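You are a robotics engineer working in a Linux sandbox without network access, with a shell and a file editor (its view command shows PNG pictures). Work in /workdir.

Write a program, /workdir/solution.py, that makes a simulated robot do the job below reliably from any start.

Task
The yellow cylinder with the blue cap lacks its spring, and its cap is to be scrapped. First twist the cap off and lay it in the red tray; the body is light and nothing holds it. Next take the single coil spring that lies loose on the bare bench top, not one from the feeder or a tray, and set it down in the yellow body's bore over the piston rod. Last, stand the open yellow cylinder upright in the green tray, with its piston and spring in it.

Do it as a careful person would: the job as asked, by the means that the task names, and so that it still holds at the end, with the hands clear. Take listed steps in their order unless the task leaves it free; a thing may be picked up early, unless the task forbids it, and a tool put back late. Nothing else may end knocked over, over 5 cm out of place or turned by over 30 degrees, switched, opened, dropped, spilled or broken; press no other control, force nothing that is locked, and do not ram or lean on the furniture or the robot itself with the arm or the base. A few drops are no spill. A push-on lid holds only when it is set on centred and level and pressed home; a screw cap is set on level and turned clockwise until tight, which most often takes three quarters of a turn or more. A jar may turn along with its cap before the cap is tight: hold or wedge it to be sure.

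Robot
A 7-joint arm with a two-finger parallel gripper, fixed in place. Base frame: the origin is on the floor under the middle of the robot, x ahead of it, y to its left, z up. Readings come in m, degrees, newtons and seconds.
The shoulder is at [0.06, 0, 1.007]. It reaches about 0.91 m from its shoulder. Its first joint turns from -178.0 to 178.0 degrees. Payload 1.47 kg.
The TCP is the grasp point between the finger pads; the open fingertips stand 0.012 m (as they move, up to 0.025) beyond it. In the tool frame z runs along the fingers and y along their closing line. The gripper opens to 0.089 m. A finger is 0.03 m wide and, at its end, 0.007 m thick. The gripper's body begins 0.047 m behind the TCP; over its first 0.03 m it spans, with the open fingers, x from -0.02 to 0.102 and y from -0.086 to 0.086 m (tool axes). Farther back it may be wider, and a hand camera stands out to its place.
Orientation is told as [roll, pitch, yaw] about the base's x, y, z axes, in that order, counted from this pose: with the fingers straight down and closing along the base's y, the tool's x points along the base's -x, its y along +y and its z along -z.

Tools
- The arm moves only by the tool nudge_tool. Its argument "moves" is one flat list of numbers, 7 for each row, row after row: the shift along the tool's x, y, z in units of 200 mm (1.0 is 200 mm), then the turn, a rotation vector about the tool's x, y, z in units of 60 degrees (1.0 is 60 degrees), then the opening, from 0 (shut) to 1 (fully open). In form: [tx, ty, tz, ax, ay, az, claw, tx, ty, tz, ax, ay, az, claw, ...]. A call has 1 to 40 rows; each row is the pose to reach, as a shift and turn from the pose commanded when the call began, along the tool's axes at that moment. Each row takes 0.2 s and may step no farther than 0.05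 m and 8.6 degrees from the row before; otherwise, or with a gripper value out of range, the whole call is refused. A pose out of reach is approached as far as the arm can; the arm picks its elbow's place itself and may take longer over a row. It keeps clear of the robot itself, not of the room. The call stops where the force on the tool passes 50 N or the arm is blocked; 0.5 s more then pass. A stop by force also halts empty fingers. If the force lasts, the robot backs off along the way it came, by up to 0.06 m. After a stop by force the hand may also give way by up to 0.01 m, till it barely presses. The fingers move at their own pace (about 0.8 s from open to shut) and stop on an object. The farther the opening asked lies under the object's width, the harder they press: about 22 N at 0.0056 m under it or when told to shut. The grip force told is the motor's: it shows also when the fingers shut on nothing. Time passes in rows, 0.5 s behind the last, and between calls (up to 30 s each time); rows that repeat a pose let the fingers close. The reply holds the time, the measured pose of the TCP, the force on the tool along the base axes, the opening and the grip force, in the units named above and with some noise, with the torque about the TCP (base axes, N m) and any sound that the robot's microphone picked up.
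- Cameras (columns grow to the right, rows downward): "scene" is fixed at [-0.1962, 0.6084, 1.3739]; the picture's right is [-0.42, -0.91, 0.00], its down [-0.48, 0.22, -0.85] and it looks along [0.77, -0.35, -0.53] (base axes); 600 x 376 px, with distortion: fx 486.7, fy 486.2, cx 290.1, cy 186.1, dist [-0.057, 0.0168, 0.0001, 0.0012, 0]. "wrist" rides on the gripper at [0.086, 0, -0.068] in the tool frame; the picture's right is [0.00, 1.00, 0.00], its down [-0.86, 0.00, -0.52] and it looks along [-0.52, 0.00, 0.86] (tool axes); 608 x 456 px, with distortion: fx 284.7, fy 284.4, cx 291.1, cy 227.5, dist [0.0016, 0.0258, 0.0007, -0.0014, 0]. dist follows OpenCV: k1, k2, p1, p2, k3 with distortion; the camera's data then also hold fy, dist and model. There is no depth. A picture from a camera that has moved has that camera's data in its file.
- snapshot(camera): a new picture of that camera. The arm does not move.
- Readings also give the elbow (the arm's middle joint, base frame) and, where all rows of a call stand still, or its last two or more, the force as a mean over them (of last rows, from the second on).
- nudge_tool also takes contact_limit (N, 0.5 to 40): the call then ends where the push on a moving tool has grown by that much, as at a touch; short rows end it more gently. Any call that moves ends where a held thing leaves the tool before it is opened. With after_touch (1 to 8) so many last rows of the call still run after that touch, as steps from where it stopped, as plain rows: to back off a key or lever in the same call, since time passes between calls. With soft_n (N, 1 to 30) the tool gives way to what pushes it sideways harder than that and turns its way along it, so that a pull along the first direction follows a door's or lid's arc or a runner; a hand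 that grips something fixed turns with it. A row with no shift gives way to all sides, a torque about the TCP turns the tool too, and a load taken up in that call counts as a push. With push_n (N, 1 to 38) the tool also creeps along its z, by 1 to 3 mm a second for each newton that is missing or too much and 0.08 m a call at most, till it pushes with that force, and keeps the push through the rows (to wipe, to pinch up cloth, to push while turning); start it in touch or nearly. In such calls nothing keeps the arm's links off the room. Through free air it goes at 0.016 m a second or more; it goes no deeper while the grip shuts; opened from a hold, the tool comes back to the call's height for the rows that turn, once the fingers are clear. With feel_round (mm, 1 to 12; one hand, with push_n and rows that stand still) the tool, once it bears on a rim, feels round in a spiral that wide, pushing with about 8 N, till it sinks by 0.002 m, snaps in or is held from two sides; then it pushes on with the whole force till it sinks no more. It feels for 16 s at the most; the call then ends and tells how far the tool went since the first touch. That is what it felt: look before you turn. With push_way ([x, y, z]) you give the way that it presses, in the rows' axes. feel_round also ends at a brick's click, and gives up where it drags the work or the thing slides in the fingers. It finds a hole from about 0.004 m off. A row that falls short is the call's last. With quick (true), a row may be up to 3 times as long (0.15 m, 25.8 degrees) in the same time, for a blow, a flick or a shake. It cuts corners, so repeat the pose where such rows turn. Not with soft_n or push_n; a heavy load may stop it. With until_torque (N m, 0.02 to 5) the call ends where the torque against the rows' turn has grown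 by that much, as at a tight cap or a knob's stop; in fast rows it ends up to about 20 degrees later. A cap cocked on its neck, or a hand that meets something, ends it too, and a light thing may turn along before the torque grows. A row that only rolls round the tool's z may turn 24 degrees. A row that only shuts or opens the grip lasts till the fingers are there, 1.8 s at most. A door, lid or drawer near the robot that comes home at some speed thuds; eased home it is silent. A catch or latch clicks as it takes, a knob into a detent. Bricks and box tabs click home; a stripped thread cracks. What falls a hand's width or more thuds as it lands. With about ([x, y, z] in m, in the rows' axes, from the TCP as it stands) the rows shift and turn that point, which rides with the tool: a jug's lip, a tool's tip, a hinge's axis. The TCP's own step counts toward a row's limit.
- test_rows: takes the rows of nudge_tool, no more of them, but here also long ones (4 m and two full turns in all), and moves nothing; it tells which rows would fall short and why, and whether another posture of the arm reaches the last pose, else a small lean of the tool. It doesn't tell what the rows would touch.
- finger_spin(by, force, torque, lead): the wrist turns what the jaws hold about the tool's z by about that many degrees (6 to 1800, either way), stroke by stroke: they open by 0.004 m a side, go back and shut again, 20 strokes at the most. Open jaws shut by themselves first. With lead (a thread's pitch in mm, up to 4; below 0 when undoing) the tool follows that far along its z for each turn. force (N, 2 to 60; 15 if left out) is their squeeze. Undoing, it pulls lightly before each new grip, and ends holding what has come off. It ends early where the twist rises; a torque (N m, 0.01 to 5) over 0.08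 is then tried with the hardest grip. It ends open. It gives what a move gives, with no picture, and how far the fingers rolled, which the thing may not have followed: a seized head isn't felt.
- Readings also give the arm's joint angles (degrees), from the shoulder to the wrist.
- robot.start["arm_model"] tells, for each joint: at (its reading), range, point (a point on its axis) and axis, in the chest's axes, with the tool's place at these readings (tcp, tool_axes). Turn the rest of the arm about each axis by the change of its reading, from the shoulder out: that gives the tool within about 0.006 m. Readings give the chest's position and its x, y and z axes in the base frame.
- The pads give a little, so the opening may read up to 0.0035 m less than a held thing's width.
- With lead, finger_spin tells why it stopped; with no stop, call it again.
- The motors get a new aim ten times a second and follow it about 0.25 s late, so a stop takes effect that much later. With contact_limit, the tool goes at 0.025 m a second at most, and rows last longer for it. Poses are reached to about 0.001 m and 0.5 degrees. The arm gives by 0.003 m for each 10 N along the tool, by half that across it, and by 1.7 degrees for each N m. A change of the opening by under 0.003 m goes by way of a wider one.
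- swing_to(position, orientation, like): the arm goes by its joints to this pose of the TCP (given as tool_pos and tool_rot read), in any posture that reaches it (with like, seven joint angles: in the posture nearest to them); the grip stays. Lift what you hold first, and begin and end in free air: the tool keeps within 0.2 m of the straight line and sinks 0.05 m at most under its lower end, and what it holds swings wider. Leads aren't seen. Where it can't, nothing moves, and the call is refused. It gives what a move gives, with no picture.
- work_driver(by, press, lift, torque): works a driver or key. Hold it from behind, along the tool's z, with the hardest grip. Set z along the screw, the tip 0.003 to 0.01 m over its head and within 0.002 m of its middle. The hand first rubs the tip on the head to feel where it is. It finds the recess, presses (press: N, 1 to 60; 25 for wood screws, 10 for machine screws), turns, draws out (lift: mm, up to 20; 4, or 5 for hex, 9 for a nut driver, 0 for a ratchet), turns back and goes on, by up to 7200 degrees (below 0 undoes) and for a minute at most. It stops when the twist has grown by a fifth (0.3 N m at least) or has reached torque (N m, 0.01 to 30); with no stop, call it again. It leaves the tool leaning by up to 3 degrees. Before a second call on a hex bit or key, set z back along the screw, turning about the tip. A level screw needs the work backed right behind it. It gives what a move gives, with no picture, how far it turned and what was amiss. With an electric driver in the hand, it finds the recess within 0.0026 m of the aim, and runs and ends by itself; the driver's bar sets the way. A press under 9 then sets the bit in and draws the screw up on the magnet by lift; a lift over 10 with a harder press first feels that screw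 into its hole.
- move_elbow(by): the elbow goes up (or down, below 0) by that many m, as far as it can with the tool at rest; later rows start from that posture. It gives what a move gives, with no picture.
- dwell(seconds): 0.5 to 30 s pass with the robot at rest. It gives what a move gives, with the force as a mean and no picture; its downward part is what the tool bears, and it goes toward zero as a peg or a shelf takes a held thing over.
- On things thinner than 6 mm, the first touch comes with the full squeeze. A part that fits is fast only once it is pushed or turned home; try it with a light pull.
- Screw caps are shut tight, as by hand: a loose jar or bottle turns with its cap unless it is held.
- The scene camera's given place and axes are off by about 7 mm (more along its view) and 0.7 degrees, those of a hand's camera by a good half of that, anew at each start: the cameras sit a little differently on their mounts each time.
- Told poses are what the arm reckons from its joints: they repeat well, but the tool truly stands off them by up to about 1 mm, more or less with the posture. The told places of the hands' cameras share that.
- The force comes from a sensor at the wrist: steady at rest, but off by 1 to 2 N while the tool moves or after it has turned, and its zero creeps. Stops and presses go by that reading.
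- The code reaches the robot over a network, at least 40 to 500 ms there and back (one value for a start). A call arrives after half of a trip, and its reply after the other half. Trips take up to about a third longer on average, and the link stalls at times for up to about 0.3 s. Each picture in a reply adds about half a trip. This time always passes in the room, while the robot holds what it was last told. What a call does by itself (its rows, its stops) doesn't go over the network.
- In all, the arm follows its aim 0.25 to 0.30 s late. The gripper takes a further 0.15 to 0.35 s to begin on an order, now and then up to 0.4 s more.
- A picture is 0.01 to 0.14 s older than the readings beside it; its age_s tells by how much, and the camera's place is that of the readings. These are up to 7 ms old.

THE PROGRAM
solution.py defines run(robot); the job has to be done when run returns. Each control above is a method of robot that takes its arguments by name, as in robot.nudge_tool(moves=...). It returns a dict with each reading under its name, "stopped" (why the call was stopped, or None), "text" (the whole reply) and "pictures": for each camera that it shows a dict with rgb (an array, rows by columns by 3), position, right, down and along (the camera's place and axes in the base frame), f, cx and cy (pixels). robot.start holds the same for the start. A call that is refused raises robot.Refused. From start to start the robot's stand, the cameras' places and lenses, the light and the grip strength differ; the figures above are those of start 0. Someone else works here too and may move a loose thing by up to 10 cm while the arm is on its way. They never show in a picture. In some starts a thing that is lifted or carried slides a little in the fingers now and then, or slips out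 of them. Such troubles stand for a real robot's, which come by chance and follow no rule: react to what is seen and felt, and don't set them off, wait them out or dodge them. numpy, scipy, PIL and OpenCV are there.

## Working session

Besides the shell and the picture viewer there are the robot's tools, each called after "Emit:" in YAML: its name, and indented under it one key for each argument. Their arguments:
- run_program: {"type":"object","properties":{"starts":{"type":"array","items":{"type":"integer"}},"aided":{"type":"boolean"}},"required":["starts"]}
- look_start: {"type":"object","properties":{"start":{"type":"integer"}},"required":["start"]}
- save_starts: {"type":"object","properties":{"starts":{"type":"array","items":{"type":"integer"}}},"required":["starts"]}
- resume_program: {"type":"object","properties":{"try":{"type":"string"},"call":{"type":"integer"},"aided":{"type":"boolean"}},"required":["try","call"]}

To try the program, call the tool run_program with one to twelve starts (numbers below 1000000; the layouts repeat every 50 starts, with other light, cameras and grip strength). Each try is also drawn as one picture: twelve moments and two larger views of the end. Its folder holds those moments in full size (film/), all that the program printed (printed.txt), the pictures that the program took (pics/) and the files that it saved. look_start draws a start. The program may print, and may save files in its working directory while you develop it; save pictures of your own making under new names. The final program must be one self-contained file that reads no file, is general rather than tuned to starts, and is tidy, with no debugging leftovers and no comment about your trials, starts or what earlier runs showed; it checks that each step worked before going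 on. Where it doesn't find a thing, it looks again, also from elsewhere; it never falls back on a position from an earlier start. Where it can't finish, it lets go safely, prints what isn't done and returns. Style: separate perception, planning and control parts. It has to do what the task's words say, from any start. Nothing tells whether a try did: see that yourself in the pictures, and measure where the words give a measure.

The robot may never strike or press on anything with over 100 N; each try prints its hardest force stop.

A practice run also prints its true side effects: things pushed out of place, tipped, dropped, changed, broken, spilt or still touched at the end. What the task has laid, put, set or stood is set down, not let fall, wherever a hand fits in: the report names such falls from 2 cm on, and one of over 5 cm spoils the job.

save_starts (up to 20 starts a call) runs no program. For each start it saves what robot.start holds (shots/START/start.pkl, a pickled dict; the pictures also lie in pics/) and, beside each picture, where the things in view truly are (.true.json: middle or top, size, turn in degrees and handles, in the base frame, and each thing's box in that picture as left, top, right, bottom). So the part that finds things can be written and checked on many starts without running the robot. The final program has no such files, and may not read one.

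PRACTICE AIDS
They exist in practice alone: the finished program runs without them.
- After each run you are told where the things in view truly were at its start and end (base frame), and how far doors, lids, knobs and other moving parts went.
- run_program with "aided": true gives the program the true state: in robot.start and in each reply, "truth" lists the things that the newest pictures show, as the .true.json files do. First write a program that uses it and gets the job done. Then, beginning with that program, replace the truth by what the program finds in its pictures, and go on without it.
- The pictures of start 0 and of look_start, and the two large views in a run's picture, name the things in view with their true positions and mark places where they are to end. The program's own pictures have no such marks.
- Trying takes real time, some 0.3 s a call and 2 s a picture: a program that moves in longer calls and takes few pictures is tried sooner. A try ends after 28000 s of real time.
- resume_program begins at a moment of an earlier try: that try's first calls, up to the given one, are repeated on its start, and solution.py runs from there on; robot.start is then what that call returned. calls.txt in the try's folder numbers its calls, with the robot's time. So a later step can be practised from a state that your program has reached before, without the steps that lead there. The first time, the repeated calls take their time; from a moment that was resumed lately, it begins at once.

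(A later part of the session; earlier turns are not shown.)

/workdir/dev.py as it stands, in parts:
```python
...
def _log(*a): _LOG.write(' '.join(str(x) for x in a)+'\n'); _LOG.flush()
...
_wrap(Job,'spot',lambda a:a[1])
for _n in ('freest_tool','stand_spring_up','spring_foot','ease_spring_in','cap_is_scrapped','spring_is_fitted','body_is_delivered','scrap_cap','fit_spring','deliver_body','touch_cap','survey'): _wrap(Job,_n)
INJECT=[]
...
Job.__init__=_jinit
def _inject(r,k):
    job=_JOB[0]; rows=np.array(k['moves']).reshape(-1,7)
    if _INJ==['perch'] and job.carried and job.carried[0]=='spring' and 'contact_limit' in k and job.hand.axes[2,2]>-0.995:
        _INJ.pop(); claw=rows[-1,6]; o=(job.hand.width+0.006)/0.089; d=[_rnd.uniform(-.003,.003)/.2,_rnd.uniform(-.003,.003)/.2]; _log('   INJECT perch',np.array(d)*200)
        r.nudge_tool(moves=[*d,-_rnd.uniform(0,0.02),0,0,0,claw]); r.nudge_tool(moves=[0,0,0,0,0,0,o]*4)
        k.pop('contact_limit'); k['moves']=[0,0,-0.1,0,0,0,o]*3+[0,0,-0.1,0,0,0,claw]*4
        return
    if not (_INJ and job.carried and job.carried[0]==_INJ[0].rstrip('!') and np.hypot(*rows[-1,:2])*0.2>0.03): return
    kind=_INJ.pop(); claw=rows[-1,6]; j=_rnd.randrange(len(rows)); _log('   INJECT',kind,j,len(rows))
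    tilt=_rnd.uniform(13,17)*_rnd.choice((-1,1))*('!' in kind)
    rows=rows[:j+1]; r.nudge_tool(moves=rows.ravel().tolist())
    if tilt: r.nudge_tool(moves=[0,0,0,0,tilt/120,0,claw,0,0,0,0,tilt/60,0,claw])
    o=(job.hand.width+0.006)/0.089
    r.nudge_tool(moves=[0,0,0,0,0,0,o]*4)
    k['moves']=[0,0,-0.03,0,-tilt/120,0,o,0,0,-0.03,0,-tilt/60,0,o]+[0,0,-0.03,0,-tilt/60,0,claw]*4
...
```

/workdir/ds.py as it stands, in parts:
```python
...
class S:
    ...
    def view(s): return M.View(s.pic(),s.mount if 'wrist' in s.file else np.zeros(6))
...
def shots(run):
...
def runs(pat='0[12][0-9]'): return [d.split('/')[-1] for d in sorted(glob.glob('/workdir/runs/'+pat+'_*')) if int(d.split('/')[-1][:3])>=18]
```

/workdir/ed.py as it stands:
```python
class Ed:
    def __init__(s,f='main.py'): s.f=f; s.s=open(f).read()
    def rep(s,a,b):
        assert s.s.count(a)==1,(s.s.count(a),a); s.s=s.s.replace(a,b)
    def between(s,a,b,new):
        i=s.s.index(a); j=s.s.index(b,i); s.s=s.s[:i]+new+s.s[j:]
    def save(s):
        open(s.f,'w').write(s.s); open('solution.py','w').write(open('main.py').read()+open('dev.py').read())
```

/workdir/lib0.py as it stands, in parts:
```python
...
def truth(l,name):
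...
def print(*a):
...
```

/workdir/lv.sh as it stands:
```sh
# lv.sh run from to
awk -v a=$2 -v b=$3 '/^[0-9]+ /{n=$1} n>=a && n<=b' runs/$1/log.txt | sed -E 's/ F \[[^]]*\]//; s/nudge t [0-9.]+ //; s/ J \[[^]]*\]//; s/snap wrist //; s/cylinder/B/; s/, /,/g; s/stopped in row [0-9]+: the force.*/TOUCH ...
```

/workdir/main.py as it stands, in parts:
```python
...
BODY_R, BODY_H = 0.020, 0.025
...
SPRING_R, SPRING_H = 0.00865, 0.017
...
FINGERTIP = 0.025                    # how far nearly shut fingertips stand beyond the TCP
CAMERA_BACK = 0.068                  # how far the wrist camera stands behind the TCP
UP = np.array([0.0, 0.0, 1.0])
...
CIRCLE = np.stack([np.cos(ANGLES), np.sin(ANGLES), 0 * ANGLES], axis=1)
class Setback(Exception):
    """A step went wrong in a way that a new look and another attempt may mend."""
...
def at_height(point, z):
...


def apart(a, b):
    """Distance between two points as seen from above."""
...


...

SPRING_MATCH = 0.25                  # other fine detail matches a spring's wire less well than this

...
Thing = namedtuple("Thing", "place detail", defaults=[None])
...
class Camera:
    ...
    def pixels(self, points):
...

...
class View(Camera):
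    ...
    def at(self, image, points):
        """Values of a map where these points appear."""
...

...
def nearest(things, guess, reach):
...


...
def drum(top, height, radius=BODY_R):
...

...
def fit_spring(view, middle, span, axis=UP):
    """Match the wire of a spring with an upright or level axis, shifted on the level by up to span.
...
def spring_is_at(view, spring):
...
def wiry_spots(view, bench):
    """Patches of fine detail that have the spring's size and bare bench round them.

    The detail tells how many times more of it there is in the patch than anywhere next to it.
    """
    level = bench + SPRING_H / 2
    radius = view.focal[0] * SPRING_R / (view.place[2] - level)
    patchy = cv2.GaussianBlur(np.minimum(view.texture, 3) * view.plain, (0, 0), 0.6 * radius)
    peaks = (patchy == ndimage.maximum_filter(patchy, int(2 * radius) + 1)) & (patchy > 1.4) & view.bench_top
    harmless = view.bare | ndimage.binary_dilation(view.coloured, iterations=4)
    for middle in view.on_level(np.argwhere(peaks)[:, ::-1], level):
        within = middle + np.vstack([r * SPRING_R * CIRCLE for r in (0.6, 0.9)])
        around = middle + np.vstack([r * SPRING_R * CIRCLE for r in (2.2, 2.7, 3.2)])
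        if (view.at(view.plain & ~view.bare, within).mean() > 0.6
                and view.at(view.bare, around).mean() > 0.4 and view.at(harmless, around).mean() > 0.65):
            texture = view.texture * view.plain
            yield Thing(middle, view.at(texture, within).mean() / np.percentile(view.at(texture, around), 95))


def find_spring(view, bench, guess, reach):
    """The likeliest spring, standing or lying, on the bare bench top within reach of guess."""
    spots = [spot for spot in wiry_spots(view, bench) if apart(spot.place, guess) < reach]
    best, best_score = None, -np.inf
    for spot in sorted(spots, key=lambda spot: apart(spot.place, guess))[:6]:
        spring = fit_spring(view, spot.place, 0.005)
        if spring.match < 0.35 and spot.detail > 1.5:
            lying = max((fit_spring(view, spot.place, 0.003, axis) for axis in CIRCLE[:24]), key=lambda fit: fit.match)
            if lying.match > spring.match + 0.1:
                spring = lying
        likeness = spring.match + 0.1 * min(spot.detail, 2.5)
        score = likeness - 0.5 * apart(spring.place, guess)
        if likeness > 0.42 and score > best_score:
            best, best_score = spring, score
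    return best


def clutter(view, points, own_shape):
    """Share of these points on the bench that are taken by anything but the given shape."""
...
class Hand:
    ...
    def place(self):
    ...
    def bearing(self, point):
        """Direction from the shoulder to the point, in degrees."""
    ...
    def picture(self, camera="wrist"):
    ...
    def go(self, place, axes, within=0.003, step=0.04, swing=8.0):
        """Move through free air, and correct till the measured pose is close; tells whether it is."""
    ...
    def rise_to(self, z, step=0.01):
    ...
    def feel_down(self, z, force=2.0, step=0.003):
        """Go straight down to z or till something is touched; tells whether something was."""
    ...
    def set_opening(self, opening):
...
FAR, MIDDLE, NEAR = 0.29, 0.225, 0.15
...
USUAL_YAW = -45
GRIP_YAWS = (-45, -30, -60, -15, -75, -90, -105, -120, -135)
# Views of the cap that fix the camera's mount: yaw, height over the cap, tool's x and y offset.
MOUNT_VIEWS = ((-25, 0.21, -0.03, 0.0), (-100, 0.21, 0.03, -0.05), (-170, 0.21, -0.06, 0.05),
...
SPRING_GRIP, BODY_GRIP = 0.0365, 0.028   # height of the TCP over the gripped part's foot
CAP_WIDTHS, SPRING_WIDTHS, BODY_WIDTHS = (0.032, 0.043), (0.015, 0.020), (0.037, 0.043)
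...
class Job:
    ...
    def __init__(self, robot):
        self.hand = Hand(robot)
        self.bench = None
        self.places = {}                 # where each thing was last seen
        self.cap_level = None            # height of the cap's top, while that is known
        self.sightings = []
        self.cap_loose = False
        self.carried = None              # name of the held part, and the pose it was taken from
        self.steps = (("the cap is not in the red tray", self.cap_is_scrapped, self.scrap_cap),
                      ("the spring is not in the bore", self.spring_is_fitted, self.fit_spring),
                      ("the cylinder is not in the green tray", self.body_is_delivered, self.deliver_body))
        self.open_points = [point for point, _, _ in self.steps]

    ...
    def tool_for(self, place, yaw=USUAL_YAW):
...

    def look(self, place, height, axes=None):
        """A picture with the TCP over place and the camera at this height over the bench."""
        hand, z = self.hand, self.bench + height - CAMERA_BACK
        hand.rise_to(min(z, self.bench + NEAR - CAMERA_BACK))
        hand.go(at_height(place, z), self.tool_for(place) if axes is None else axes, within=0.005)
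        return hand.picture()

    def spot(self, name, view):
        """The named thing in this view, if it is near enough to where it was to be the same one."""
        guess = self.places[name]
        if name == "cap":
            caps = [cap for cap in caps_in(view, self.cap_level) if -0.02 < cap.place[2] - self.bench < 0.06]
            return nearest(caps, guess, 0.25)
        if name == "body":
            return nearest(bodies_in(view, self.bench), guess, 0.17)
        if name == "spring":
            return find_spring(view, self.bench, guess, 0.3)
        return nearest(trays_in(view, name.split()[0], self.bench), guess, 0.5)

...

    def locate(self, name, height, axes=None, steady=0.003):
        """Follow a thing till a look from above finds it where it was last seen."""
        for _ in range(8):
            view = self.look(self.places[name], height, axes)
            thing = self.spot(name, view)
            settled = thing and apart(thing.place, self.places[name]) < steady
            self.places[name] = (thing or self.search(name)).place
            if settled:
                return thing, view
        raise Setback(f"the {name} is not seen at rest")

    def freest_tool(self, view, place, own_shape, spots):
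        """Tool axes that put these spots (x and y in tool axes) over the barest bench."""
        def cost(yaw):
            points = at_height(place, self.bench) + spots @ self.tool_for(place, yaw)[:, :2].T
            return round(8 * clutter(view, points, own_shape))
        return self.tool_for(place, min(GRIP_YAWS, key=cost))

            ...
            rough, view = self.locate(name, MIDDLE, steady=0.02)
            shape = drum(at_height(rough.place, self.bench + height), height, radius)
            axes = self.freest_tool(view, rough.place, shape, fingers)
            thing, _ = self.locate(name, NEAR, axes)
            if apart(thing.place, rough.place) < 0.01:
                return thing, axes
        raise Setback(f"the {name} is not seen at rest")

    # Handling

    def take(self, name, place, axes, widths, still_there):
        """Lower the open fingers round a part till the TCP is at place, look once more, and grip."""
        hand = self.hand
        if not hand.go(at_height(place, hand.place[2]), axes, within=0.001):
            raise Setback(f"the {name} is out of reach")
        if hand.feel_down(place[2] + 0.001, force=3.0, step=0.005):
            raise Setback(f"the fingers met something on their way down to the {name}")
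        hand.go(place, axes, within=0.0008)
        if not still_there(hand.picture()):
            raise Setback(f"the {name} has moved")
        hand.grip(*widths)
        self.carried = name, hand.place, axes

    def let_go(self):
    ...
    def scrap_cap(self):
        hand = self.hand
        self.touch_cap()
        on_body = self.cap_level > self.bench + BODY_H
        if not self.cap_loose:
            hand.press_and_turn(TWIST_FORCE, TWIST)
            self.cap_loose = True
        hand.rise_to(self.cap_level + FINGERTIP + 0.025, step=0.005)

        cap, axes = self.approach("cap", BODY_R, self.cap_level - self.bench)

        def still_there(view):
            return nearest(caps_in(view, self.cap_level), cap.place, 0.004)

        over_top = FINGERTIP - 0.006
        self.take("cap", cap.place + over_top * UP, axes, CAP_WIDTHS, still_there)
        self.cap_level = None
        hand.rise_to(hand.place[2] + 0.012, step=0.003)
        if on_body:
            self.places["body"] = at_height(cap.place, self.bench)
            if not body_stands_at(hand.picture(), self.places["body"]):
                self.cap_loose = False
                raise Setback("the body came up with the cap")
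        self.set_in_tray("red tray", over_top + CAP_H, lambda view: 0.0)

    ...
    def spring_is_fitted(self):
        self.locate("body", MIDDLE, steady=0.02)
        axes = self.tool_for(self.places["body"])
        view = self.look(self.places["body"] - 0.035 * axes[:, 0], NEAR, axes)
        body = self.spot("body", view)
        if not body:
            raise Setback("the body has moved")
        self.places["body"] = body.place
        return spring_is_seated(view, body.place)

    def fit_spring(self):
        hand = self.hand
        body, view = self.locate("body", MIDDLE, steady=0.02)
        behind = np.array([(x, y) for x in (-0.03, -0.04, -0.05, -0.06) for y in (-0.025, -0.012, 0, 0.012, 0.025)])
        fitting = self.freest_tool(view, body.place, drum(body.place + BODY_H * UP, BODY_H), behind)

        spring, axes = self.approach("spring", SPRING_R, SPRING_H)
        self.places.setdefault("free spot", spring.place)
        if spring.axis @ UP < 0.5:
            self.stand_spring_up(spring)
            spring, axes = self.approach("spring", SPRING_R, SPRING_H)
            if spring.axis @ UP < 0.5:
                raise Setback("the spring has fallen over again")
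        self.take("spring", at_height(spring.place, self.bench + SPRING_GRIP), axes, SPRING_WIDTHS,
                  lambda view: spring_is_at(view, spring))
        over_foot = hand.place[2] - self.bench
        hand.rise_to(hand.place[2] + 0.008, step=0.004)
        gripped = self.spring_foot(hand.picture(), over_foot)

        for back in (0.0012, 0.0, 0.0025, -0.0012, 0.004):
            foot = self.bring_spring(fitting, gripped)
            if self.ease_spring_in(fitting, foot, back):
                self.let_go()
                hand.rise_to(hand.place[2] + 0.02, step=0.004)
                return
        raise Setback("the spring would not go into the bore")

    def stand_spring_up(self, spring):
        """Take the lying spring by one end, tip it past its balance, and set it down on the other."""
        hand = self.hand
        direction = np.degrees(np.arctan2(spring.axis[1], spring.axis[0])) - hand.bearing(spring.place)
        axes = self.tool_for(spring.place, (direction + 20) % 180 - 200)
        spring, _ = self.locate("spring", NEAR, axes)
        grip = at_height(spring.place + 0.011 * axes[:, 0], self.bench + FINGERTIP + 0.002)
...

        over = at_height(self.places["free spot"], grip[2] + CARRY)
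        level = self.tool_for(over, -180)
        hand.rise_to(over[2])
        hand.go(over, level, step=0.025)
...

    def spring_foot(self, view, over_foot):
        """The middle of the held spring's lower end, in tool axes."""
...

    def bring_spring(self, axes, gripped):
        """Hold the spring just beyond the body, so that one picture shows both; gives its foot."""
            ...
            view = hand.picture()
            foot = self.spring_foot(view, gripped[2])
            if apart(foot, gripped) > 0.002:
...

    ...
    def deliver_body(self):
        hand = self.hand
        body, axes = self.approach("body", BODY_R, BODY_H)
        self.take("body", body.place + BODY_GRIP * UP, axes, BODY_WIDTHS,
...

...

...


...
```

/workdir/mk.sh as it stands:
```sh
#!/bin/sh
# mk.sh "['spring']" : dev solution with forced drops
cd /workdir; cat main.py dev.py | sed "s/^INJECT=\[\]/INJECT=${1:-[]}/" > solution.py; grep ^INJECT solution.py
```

View /workdir/v/a.png

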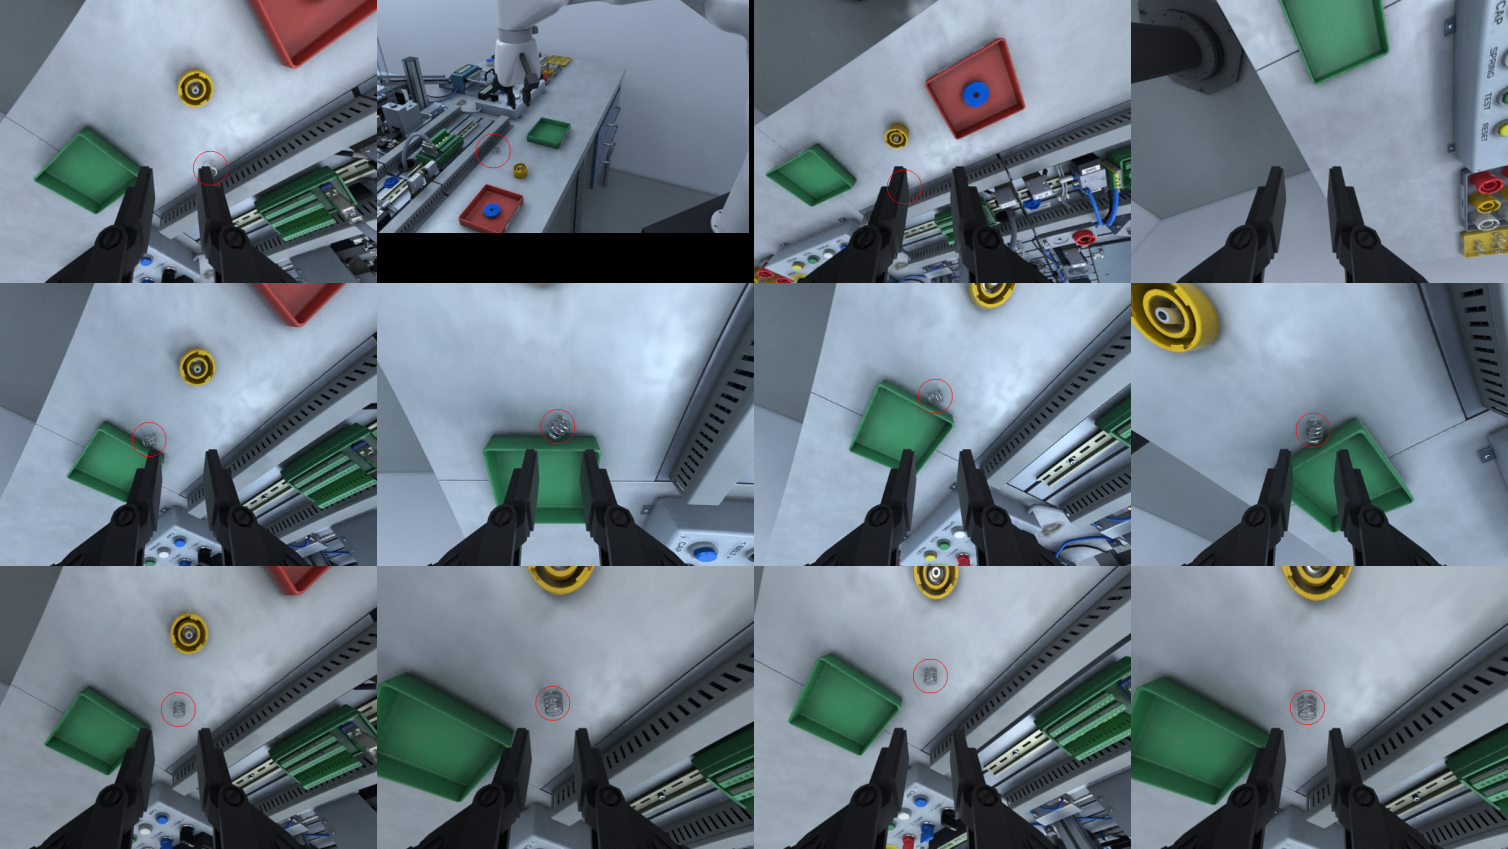

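```bash
cd /workdir && ./lv.sh 022_start4 66 98 | grep -E "^[0-9]+  B|>|!!" | sed -E 's/B\[[^ ]* cap[^ ]* //' | head -40; echo; ./lv.sh 022_start5 66 98 | grep -E "^[0-9]+  B|>|!!" | sed -E 's/B\[[^ ]* cap[^ ]* //' | head -16; echo;  ./lv.sh 022_start0 84 220 | grep -E "spot spring T|out of" | head; python3 - <<'EOF'
from ds import *
for r in runs('02[0-2]'):
    o=[]
    for s in shots(r):
        p=s.truth.get('spring')
        if p is not None and p[2]<0.8 and (not o or M.apart(o[-1][1],p)>0.006): o.append((s.n,p[:2]))
        if any('INJECT' in l for l in s.lines): o.append(('inj',o[-1][1]))
    if len(o)>1: print(r,o)
EOF
```

```text
67  spring[0.481,0.325,0.798]t0
   > spot spring Thing([0.4804 0.3257 0.7986],0.365) ax[0. 0. 1.]
69  spring[0.481,0.325,0.798]t0
   > spot spring Thing([0.4802 0.3257 0.7986],0.438) ax[0. 0. 1.]
   > freest_tool  R[ 0.  0. -7.]
71  spring[0.481,0.325,0.798]t0
   > spot spring Thing([0.4809 0.3259 0.7986],0.545) ax[0. 0. 1.]
76  spring[0.549,0.345,0.798]t0
   > spring_is_at  False
   !! fit_spring Setback('the spring has moved')
79  spring[0.549,0.345,0.798]t0
   > spot body Thing([0.4536 0.4101 0.7901],0.25)
81  spring[0.549,0.345,0.798]t0
   > spot body Thing([0.4537 0.4098 0.7901],0.3510)
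   > spring_is_seated  False
   > spring_is_fitted  False
83  spring[0.549,0.345,0.798]t0
   > spot body Thing([0.4537 0.4099 0.7901],0.2540)
   > freest_tool  R[0. 0. 1.]
85  spring[0.549,0.345,0.798]t0
   > spot spring Thing([0.5487 0.3454 0.7986],0.408) ax[0. 0. 1.]
87  spring[0.549,0.345,0.798]t0
   > spot spring Thing([0.5484 0.3455 0.7986],0.494) ax[0. 0. 1.]
   > freest_tool  R[  0.   0. -25.]
89  spring[0.549,0.345,0.798]t0
   > spot spring Thing([0.5467 0.3456 0.7986],0.438) ax[0. 0. 1.]
96  spring[0.549,0.345,0.798]t0
   > spring_is_at  True

67  spring[0.516,0.361,0.798]t0
   > spot spring Thing([0.5155 0.3612 0.7987],0.338) ax[0. 0. 1.]
69  spring[0.516,0.361,0.798]t0
   > spot spring Thing([0.5131 0.3624 0.7987],0.408) ax[0. 0. 1.]
   > freest_tool  R[ 0.  0. -6.]
71  spring[0.516,0.361,0.798]t0
   > spot spring Thing([0.5175 0.3609 0.7987],0.527) ax[0. 0. 1.]
72  spring[0.516,0.361,0.798]t0
   > spot spring Thing([0.5154 0.361  0.7987],0.474) ax[0. 0. 1.]
76  spring[0.436,0.395,0.798]t0
   > spring_is_at  False
   !! fit_spring Setback('the spring has moved')
79  spring[0.436,0.395,0.798]t0
   > spot body Thing([0.4865 0.4466 0.7902],0.2060)
81  spring[0.436,0.395,0.798]t0
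   > spot body Thing([0.4865 0.4465 0.7902],0.3129)

   > spot spring Thing([0.5409 0.4852 0.7983],0.342) ax[0. 0. 1.]
   > spot spring Thing([0.6967 0.4421 0.7983],0.322) ax[0. 0. 1.]
   > spot spring Thing([0.6966 0.4417 0.7983],0.304) ax[0. 0. 1.]
   > spot spring Thing([0.6954 0.4439 0.7983],0.309) ax[0. 0. 1.]
   !! fit_spring Setback('the spring is out of reach')
020_start21 [(1, array([0.551, 0.396])), (77, array([0.57 , 0.448]))]
020_start27 [(1, array([0.552, 0.396])), (74, array([0.569, 0.317]))]
021_start0 [(1, array([0.445, 0.361])), (69, array([0.469, 0.385])), (71, array([0.509, 0.426])), ('inj', array([0.509, 0.426])), (89, array([0.443, 0.492])), (124, array([0.448, 0.496]))]
021_start1 [(1, array([0.551, 0.325])), ('inj', array([0.551, 0.325]))]
021_start2 [(1, array([0.481, 0.396])), ('inj', array([0.481, 0.396]))]
021_start3 [(1, array([0.552, 0.396])), ('inj', array([0.552, 0.396])), (84, array([0.564, 0.476]))]
021_start4 [(1, array([0.481, 0.325])), ('inj', array([0.481, 0.325]))]
021_start5 [(1, array([0.516, 0.361])), ('inj', array([0.516, 0.361]))]
022_start0 [(1, array([0.445, 0.361])), ('inj', array([0.445, 0.361])), (85, array([0.459, 0.427])), (87, array([0.496, 0.453])), (89, array([0.541, 0.485]))]
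022_start1 [(1, array([0.551, 0.325])), ('inj', array([0.551, 0.325])), (81, array([0.623, 0.331]))]
022_start2 [(1, array([0.481, 0.396])), ('inj', array([0.481, 0.396])), (79, array([0.498, 0.47 ]))]
022_start3 [(1, array([0.552, 0.396])), ('inj', array([0.552, 0.396])), (81, array([0.597, 0.43 ]))]
022_start4 [(1, array([0.481, 0.325])), (76, array([0.549, 0.345])), ('inj', array([0.549, 0.345])), (104, array([0.556, 0.393]))]
022_start5 [(1, array([0.516, 0.361])), (76, array([0.436, 0.395])), ('inj', array([0.436, 0.395])), (103, array([0.547, 0.451]))]
```

```bash
cd /workdir
cat > t19.py <<'EOF'
from ds import *
from multiprocessing import Pool
def work(s):
    v=s.view()
    sp=M.nearest(M.wiry_spots(v,s.bench),s.truth['spring'],0.015)
    px=v.pixels(s.truth['spring']); ob=np.degrees(np.arctan2(M.apart(v.place,s.truth['spring']),v.place[2]-0.8))
    t=f"{s.run} {s.n} z{s.pos[2]-.79:.3f} t{s.tilt['spring']} obl {ob:.0f} "
    if not sp: t+=f'MISSED {px.round()} '; sp=M.Thing(M.at_height(s.truth['spring'],s.bench+.0085),0)
    up=M.fit_spring(v,sp.place,0.005)
    b=max((M.fit_spring(v,sp.place,0.003,a) for a in M.CIRCLE[:24]),key=lambda f:f.match)
    return t+f"iso {sp.detail:.1f} up {up.match:.2f} ly {b.match:.2f} d {b.match-up.match:+.2f} dir {np.degrees(np.arctan2(b.axis[1],b.axis[0])):.0f}"
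if __name__=='__main__':
    S=[]
    for r,a,k in ((4,104,2),(1,81,3),(0,91,3)):
        S+=[s for s in shots(f'022_start{r}') if s.n>a and 'wrist' in s.file and 'spring' in s.truth and any('spot spring' in l for l in s.lines)][::k][:9]
    for r in Pool(2).map(work,S): print(r)
EOF
time python3 t19.py
```

```text
022_start4 111 z0.157 t90 obl 32 iso 3.3 up 0.40 ly 0.38 d -0.02 dir 0
022_start4 115 z0.081 t90 obl 31 iso 3.6 up 0.42 ly 0.56 d +0.14 dir 0
022_start4 134 z0.083 t90 obl 32 iso 3.9 up 0.44 ly 0.56 d +0.12 dir 172
022_start4 154 z0.158 t90 obl 21 iso 3.7 up 0.35 ly 0.44 d +0.10 dir 172
022_start4 176 z0.158 t90 obl 21 iso 3.3 up 0.36 ly 0.38 d +0.01 dir 172
022_start1 88 z0.157 t90 obl 37 iso 2.9 up 0.20 ly 0.38 d +0.18 dir 97
022_start1 94 z0.082 t90 obl 33 iso 3.2 up 0.40 ly 0.46 d +0.06 dir 97
022_start1 109 z0.081 t90 obl 33 iso 3.1 up 0.40 ly 0.47 d +0.07 dir 97
022_start1 126 z0.082 t90 obl 33 iso 3.3 up 0.41 ly 0.51 d +0.09 dir 97
022_start1 141 z0.082 t90 obl 32 iso 3.3 up 0.38 ly 0.43 d +0.05 dir 97
022_start1 156 z0.081 t90 obl 33 iso 3.2 up 0.42 ly 0.55 d +0.13 dir 97
022_start0 92 z0.157 t0 obl 41 MISSED [339. 272.] iso 0.0 up 0.24 ly 0.33 d +0.08 dir 7
022_start0 99 z0.221 t0 obl 46 MISSED [243. 301.] iso 0.0 up 0.13 ly 0.26 d +0.13 dir 112
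022_start0 105 z0.219 t0 obl 57 MISSED [325. 360.] iso 0.0 up 0.06 ly 0.19 d +0.13 dir 82
022_start0 118 z0.222 t0 obl 33 MISSED [458. 147.] iso 0.0 up 0.43 ly 0.36 d -0.07 dir 30
022_start0 124 z0.222 t0 obl 37 MISSED [ 457. -377.] iso 0.0 up 0.20 ly 0.31 d +0.11 dir 30
022_start0 136 z0.221 t0 obl 34 MISSED [330. 236.] iso 0.0 up 0.38 ly 0.37 d -0.01 dir 7
022_start0 143 z0.221 t0 obl 29 MISSED [478.  46.] iso 0.0 up 0.47 ly 0.42 d -0.05 dir 15
022_start0 155 z0.157 t0 obl 41 MISSED [340. 272.] iso 0.0 up 0.26 ly 0.32 d +0.06 dir 0
022_start0 162 z0.221 t0 obl 46 MISSED [243. 302.] iso 0.0 up 0.11 ly 0.31 d +0.20 dir 97
real	0m13.298s
user	0m24.032s
sys	0m0.143s
```

```bash
cd /workdir && cat > /tmp/e4.py <<'EOF'
from ed import Ed
e=Ed()
e.rep('''SPRING_MATCH = 0.25 ''','''SPRING_MATCH = 0.35 ''')
e.rep('''# other fine detail matches a spring's wire less well than this''','''# from close by, other fine detail matches the wire less well''')
e.rep('''view.at(view.bare, around).mean() > 0.4 and view.at(harmless, around).mean() > 0.65):''','''view.at(view.bare, around).mean() > 0.3 and view.at(harmless, around).mean() > 0.5):''')
e.rep('''if spring.match < 0.35 and spot.detail > 1.5:''','''if spring.match < SPRING_MATCH and spot.detail > 1.5:''')
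e.rep('''likeness > 0.42''','''likeness > 0.44''')
e.rep('''-105, -120, -135)
''','''-105, -120, -135, -150, -165, -180)
''')
e.rep('''        self.carried = None              # name''','''        self.snags = 0                   # how often in a row the fingers met something on their way down
        self.carried = None              # name''')
e.between('''    def look(self''','''    def spot(self''','''    def look(self, place, height, axes=None, beyond=0.0):
        """A picture with the TCP over place, or that far beyond it, and the camera at this height."""
        hand, z = self.hand, self.bench + height - CAMERA_BACK
        axes = self.tool_for(place) if axes is None else axes
        hand.rise_to(min(z, self.bench + NEAR - CAMERA_BACK))
        hand.go(at_height(place - beyond * axes[:, 0], z), axes, within=0.005)
        return hand.picture()

''')
e.rep('''    def locate(self, name, height, axes=None, steady=0.003):''','''    def locate(self, name, height, axes=None, steady=0.003, beyond=0.0):''')
e.rep('''self.look(self.places[name], height, axes)''','''self.look(self.places[name], height, axes, beyond)''')
e.between('''    def freest_tool(self''','''    # Handling''','''    def locate_from_overhead(self, name):
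        """Like locate, but with the camera itself over the thing, where no neighbour hides it."""
        return self.locate(name, MIDDLE, steady=0.02, beyond=0.07)

    def freest_poses(self, view, place, own_shape, spots, offsets=(0.0,)):
        """Tool axes and offsets along the tool's x, ranked by how bare the bench is under the spots."""
        def cost(pose):
            axes, offset = pose
            points = at_height(place, self.bench) + (spots + [offset, 0]) @ axes[:, :2].T
            return round(10 * clutter(view, points, own_shape))

        return sorted(((self.tool_for(place, yaw), offset) for offset in offsets for yaw in GRIP_YAWS), key=cost)

    def approach(self, name, radius, height, offsets=(0.0,)):
        """Hover close over a part with the fingers open and turned to where there is room.

        Gives the part, the tool's axes and the offset of the grip along the tool's x.
        """
        self.hand.set_opening(2 * radius + 0.012)
        fingers = np.array([(x, side * (radius + y)) for x in (-0.016, -0.008, 0, 0.008, 0.016)
                            for y in (0.005, 0.010, 0.015, 0.020) for side in (-1, 1)])
        for _ in range(4):
            rough, view = self.locate_from_overhead(name)
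            shape = drum(at_height(rough.place, self.bench + height), height, radius)
            poses = self.freest_poses(view, rough.place, shape, fingers, offsets)
            axes, offset = poses[self.snags % len(poses)]
            thing, _ = self.locate(name, NEAR, axes)
            if apart(thing.place, rough.place) < 0.01:
                return thing, axes, offset
        raise Setback(f"the {name} is not seen at rest")

''')
e.rep('''            raise Setback(f"the fingers met something on their way down to the {name}")
''','''            self.snags += 1
            raise Setback(f"the fingers met something on their way down to the {name}")
        self.snags = 0
''')
e.rep('''cap, axes = self.approach(''','''cap, axes, _ = self.approach(''')
e.rep('''body, axes = self.approach(''','''body, axes, _ = self.approach(''')
e.rep('''        axes = self.tool_for(self.places["body"])
        view = self.look(self.places["body"] - 0.035 * axes[:, 0], NEAR, axes)
''','''        view = self.look(self.places["body"], NEAR, beyond=0.035)
''')
e.between('''        fitting = self.freest_tool(''','''        for back in''','''        fitting, _ = self.freest_poses(view, body.place, drum(body.place + BODY_H * UP, BODY_H), behind)[0]
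        gripped = self.take_spring()
''')
e.between('''    def stand_spring_up(self''','''        over = at_height(self.places["free spot"]''','''    def take_spring(self):
        """Grip the loose spring by its top coils and lift it a little; gives its foot in tool axes."""
        hand = self.hand
        hand.set_opening(2 * SPRING_R + 0.012)
        for _ in range(3):
            spring, _ = self.locate_from_overhead("spring")
            self.places.setdefault("free spot", spring.place)
            if spring.axis @ UP > 0.5:
                break
            self.stand_spring_up(spring)
        else:
            raise Setback("the spring keeps falling over")
        spring, axes, offset = self.approach("spring", SPRING_R, SPRING_H, offsets=(0.0, 0.006, -0.006))
        if spring.match < SPRING_MATCH:
            self.places["spring"] = self.places["body"]
            raise Setback("what looked like the spring is something else")
        self.take("spring", at_height(spring.place + offset * axes[:, 0], self.bench + SPRING_GRIP), axes,
                  SPRING_WIDTHS, lambda view: spring_is_at(view, spring))
        foot = np.array([-offset, 0.0, hand.place[2] - self.bench])
        hand.rise_to(hand.place[2] + 0.008, step=0.004)
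        return self.spring_foot(hand.picture(), foot)

    def stand_spring_up(self, spring):
        """Take the lying spring by one end, tip it past its balance, and set it down on the other."""
        hand = self.hand
        direction = np.degrees(np.arctan2(spring.axis[1], spring.axis[0])) - hand.bearing(spring.place)
        axes = self.tool_for(spring.place, (direction + 20) % 180 - 200)
        grip = at_height(spring.place + 0.011 * axes[:, 0], self.bench + FINGERTIP + 0.002)
        hand.go(grip + 0.05 * UP, axes)
        self.take("spring", grip, axes, SPRING_WIDTHS, lambda view: spring_is_at(view, spring))

''')
e.between('''    def spring_foot(self''','''    def bring_spring(''','''    def spring_foot(self, view, expected):
        """The middle of the held spring's lower end, in tool axes."""
        hand = self.hand
        spring = fit_spring(view, hand.place + hand.axes @ expected + SPRING_H / 2 * UP, 0.006)
        if spring.match < SPRING_MATCH:
            raise Setback("the spring sits askew in the fingers")
        return np.array([*(hand.axes.T @ (spring.place - hand.place))[:2], expected[2]])

''')
e.rep('''self.spring_foot(view, gripped[2])''','''self.spring_foot(view, gripped)''')
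e.save()
s=open('dev.py').read()
s=s.replace("('freest_tool',","('approach',")
s=s.replace('''    if _INJ==['perch']''','''    if _INJ==['gap'] and job.carried and job.carried[0]=='spring' and np.hypot(*rows[-1,:2])*0.2>0.03:
        _INJ.pop(); _put_near(job,r); return
    if _INJ==['perch']''')
s=s.replace('''def _inject(r,k):''','''def _put_near(job,r):
    """dev: set the spring down next to the tray, the body or the bench's edge"""
    h=job.hand; home=job.carried[1]; body=job.places['body']; u=np.array([1,-1,0])/2**.5; v=np.array([1,1,0])/2**.5
    tray=body+0.2*u; T=[t for t in r.start['truth'] if t['name']=='good tray']
    if T: tray=np.array(T[0].get('centre',T[0].get('top')))
    kind=_rnd.choice(GAPKINDS); gap=_rnd.uniform(0.007,0.014)
    if kind=='trayu': p=tray-u*(0.06+SPRING_R+gap)+v*_rnd.uniform(-.05,.04); n=u
    if kind=='trayv': p=tray-v*(0.055+SPRING_R+gap)+u*_rnd.uniform(-.06,-.02); n=v
    if kind=='body':
        a=np.radians(_rnd.uniform(-170,20)); n=np.array([np.cos(a),np.sin(a),0]); p=body+n*(BODY_R+SPRING_R+gap)
    if kind=='edge': p=body+u*_rnd.uniform(0.03,0.13)-v*(EDGE-SPRING_R-gap); n=v
    _log('   INJECT gap',kind,round(gap,4),p)
    yaw=(np.degrees(np.arctan2(n[1],n[0]))-h.bearing(p)+10)%180-190; ax=job.tool_for(p,yaw)
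    h.go(at_height(h.place,h.place[2]),job.tool_for(h.place,-90)); h.go(at_height(p,h.place[2]),ax,within=0.001); h.feel_down(job.bench+0.03); job.let_go(); h.rise_to(job.bench+0.1)
    h.go(h.place,job.tool_for(h.place,-90)); job.places['spring']=at_height(home,job.bench)
    raise Setback('dev: spring put near '+kind)
GAPKINDS=['trayu','trayv','body']; EDGE=0.12
def _inject(r,k):''')
open('dev.py','w').write(s)
EOF
PYTHONPATH=. python3 /tmp/e4.py; ./mk.sh "['gap']"; python3 -c "import solution"; python3 - <<'EOF'
from ds import *
import pickle
s=[s for s in shots('020_start27') if s.n==78][0]; v=s.view()
body=np.array([0.523,0.481,0.79]); u=np.array([1,-1,0])/2**.5; w=np.array([1,1,0])/2**.5
for d in np.arange(0.10,0.17,0.005): print(round(d,3),v.at(v.grey,np.array([body+0.06*u-d*w])).round(2),end='; ')
print([t for t in pickle.load(open('shots/0/start.pkl','rb')).get('truth',[])][:1]); print(json.load(open(glob.glob('shots/0/pics/*scene.true.json')[0]))[3] if 1 else '')
EOF
```

```text
INJECT=['gap']
0.1 [1.22]; 0.105 [1.23]; 0.11 [1.24]; 0.115 [1.24]; 0.12 [1.24]; 0.125 [1.26]; 0.13 [0.73]; 0.135 [0.83]; 0.14 [0.93]; 0.145 [0.94]; 0.15 [0.96]; 0.155 [0.96]; 0.16 [0.96]; 0.165 [0.96]; 0.17 [0.97]; []Traceback (most recent call last):
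  File "<stdin>", line 6, in <module>
KeyError: 3
```

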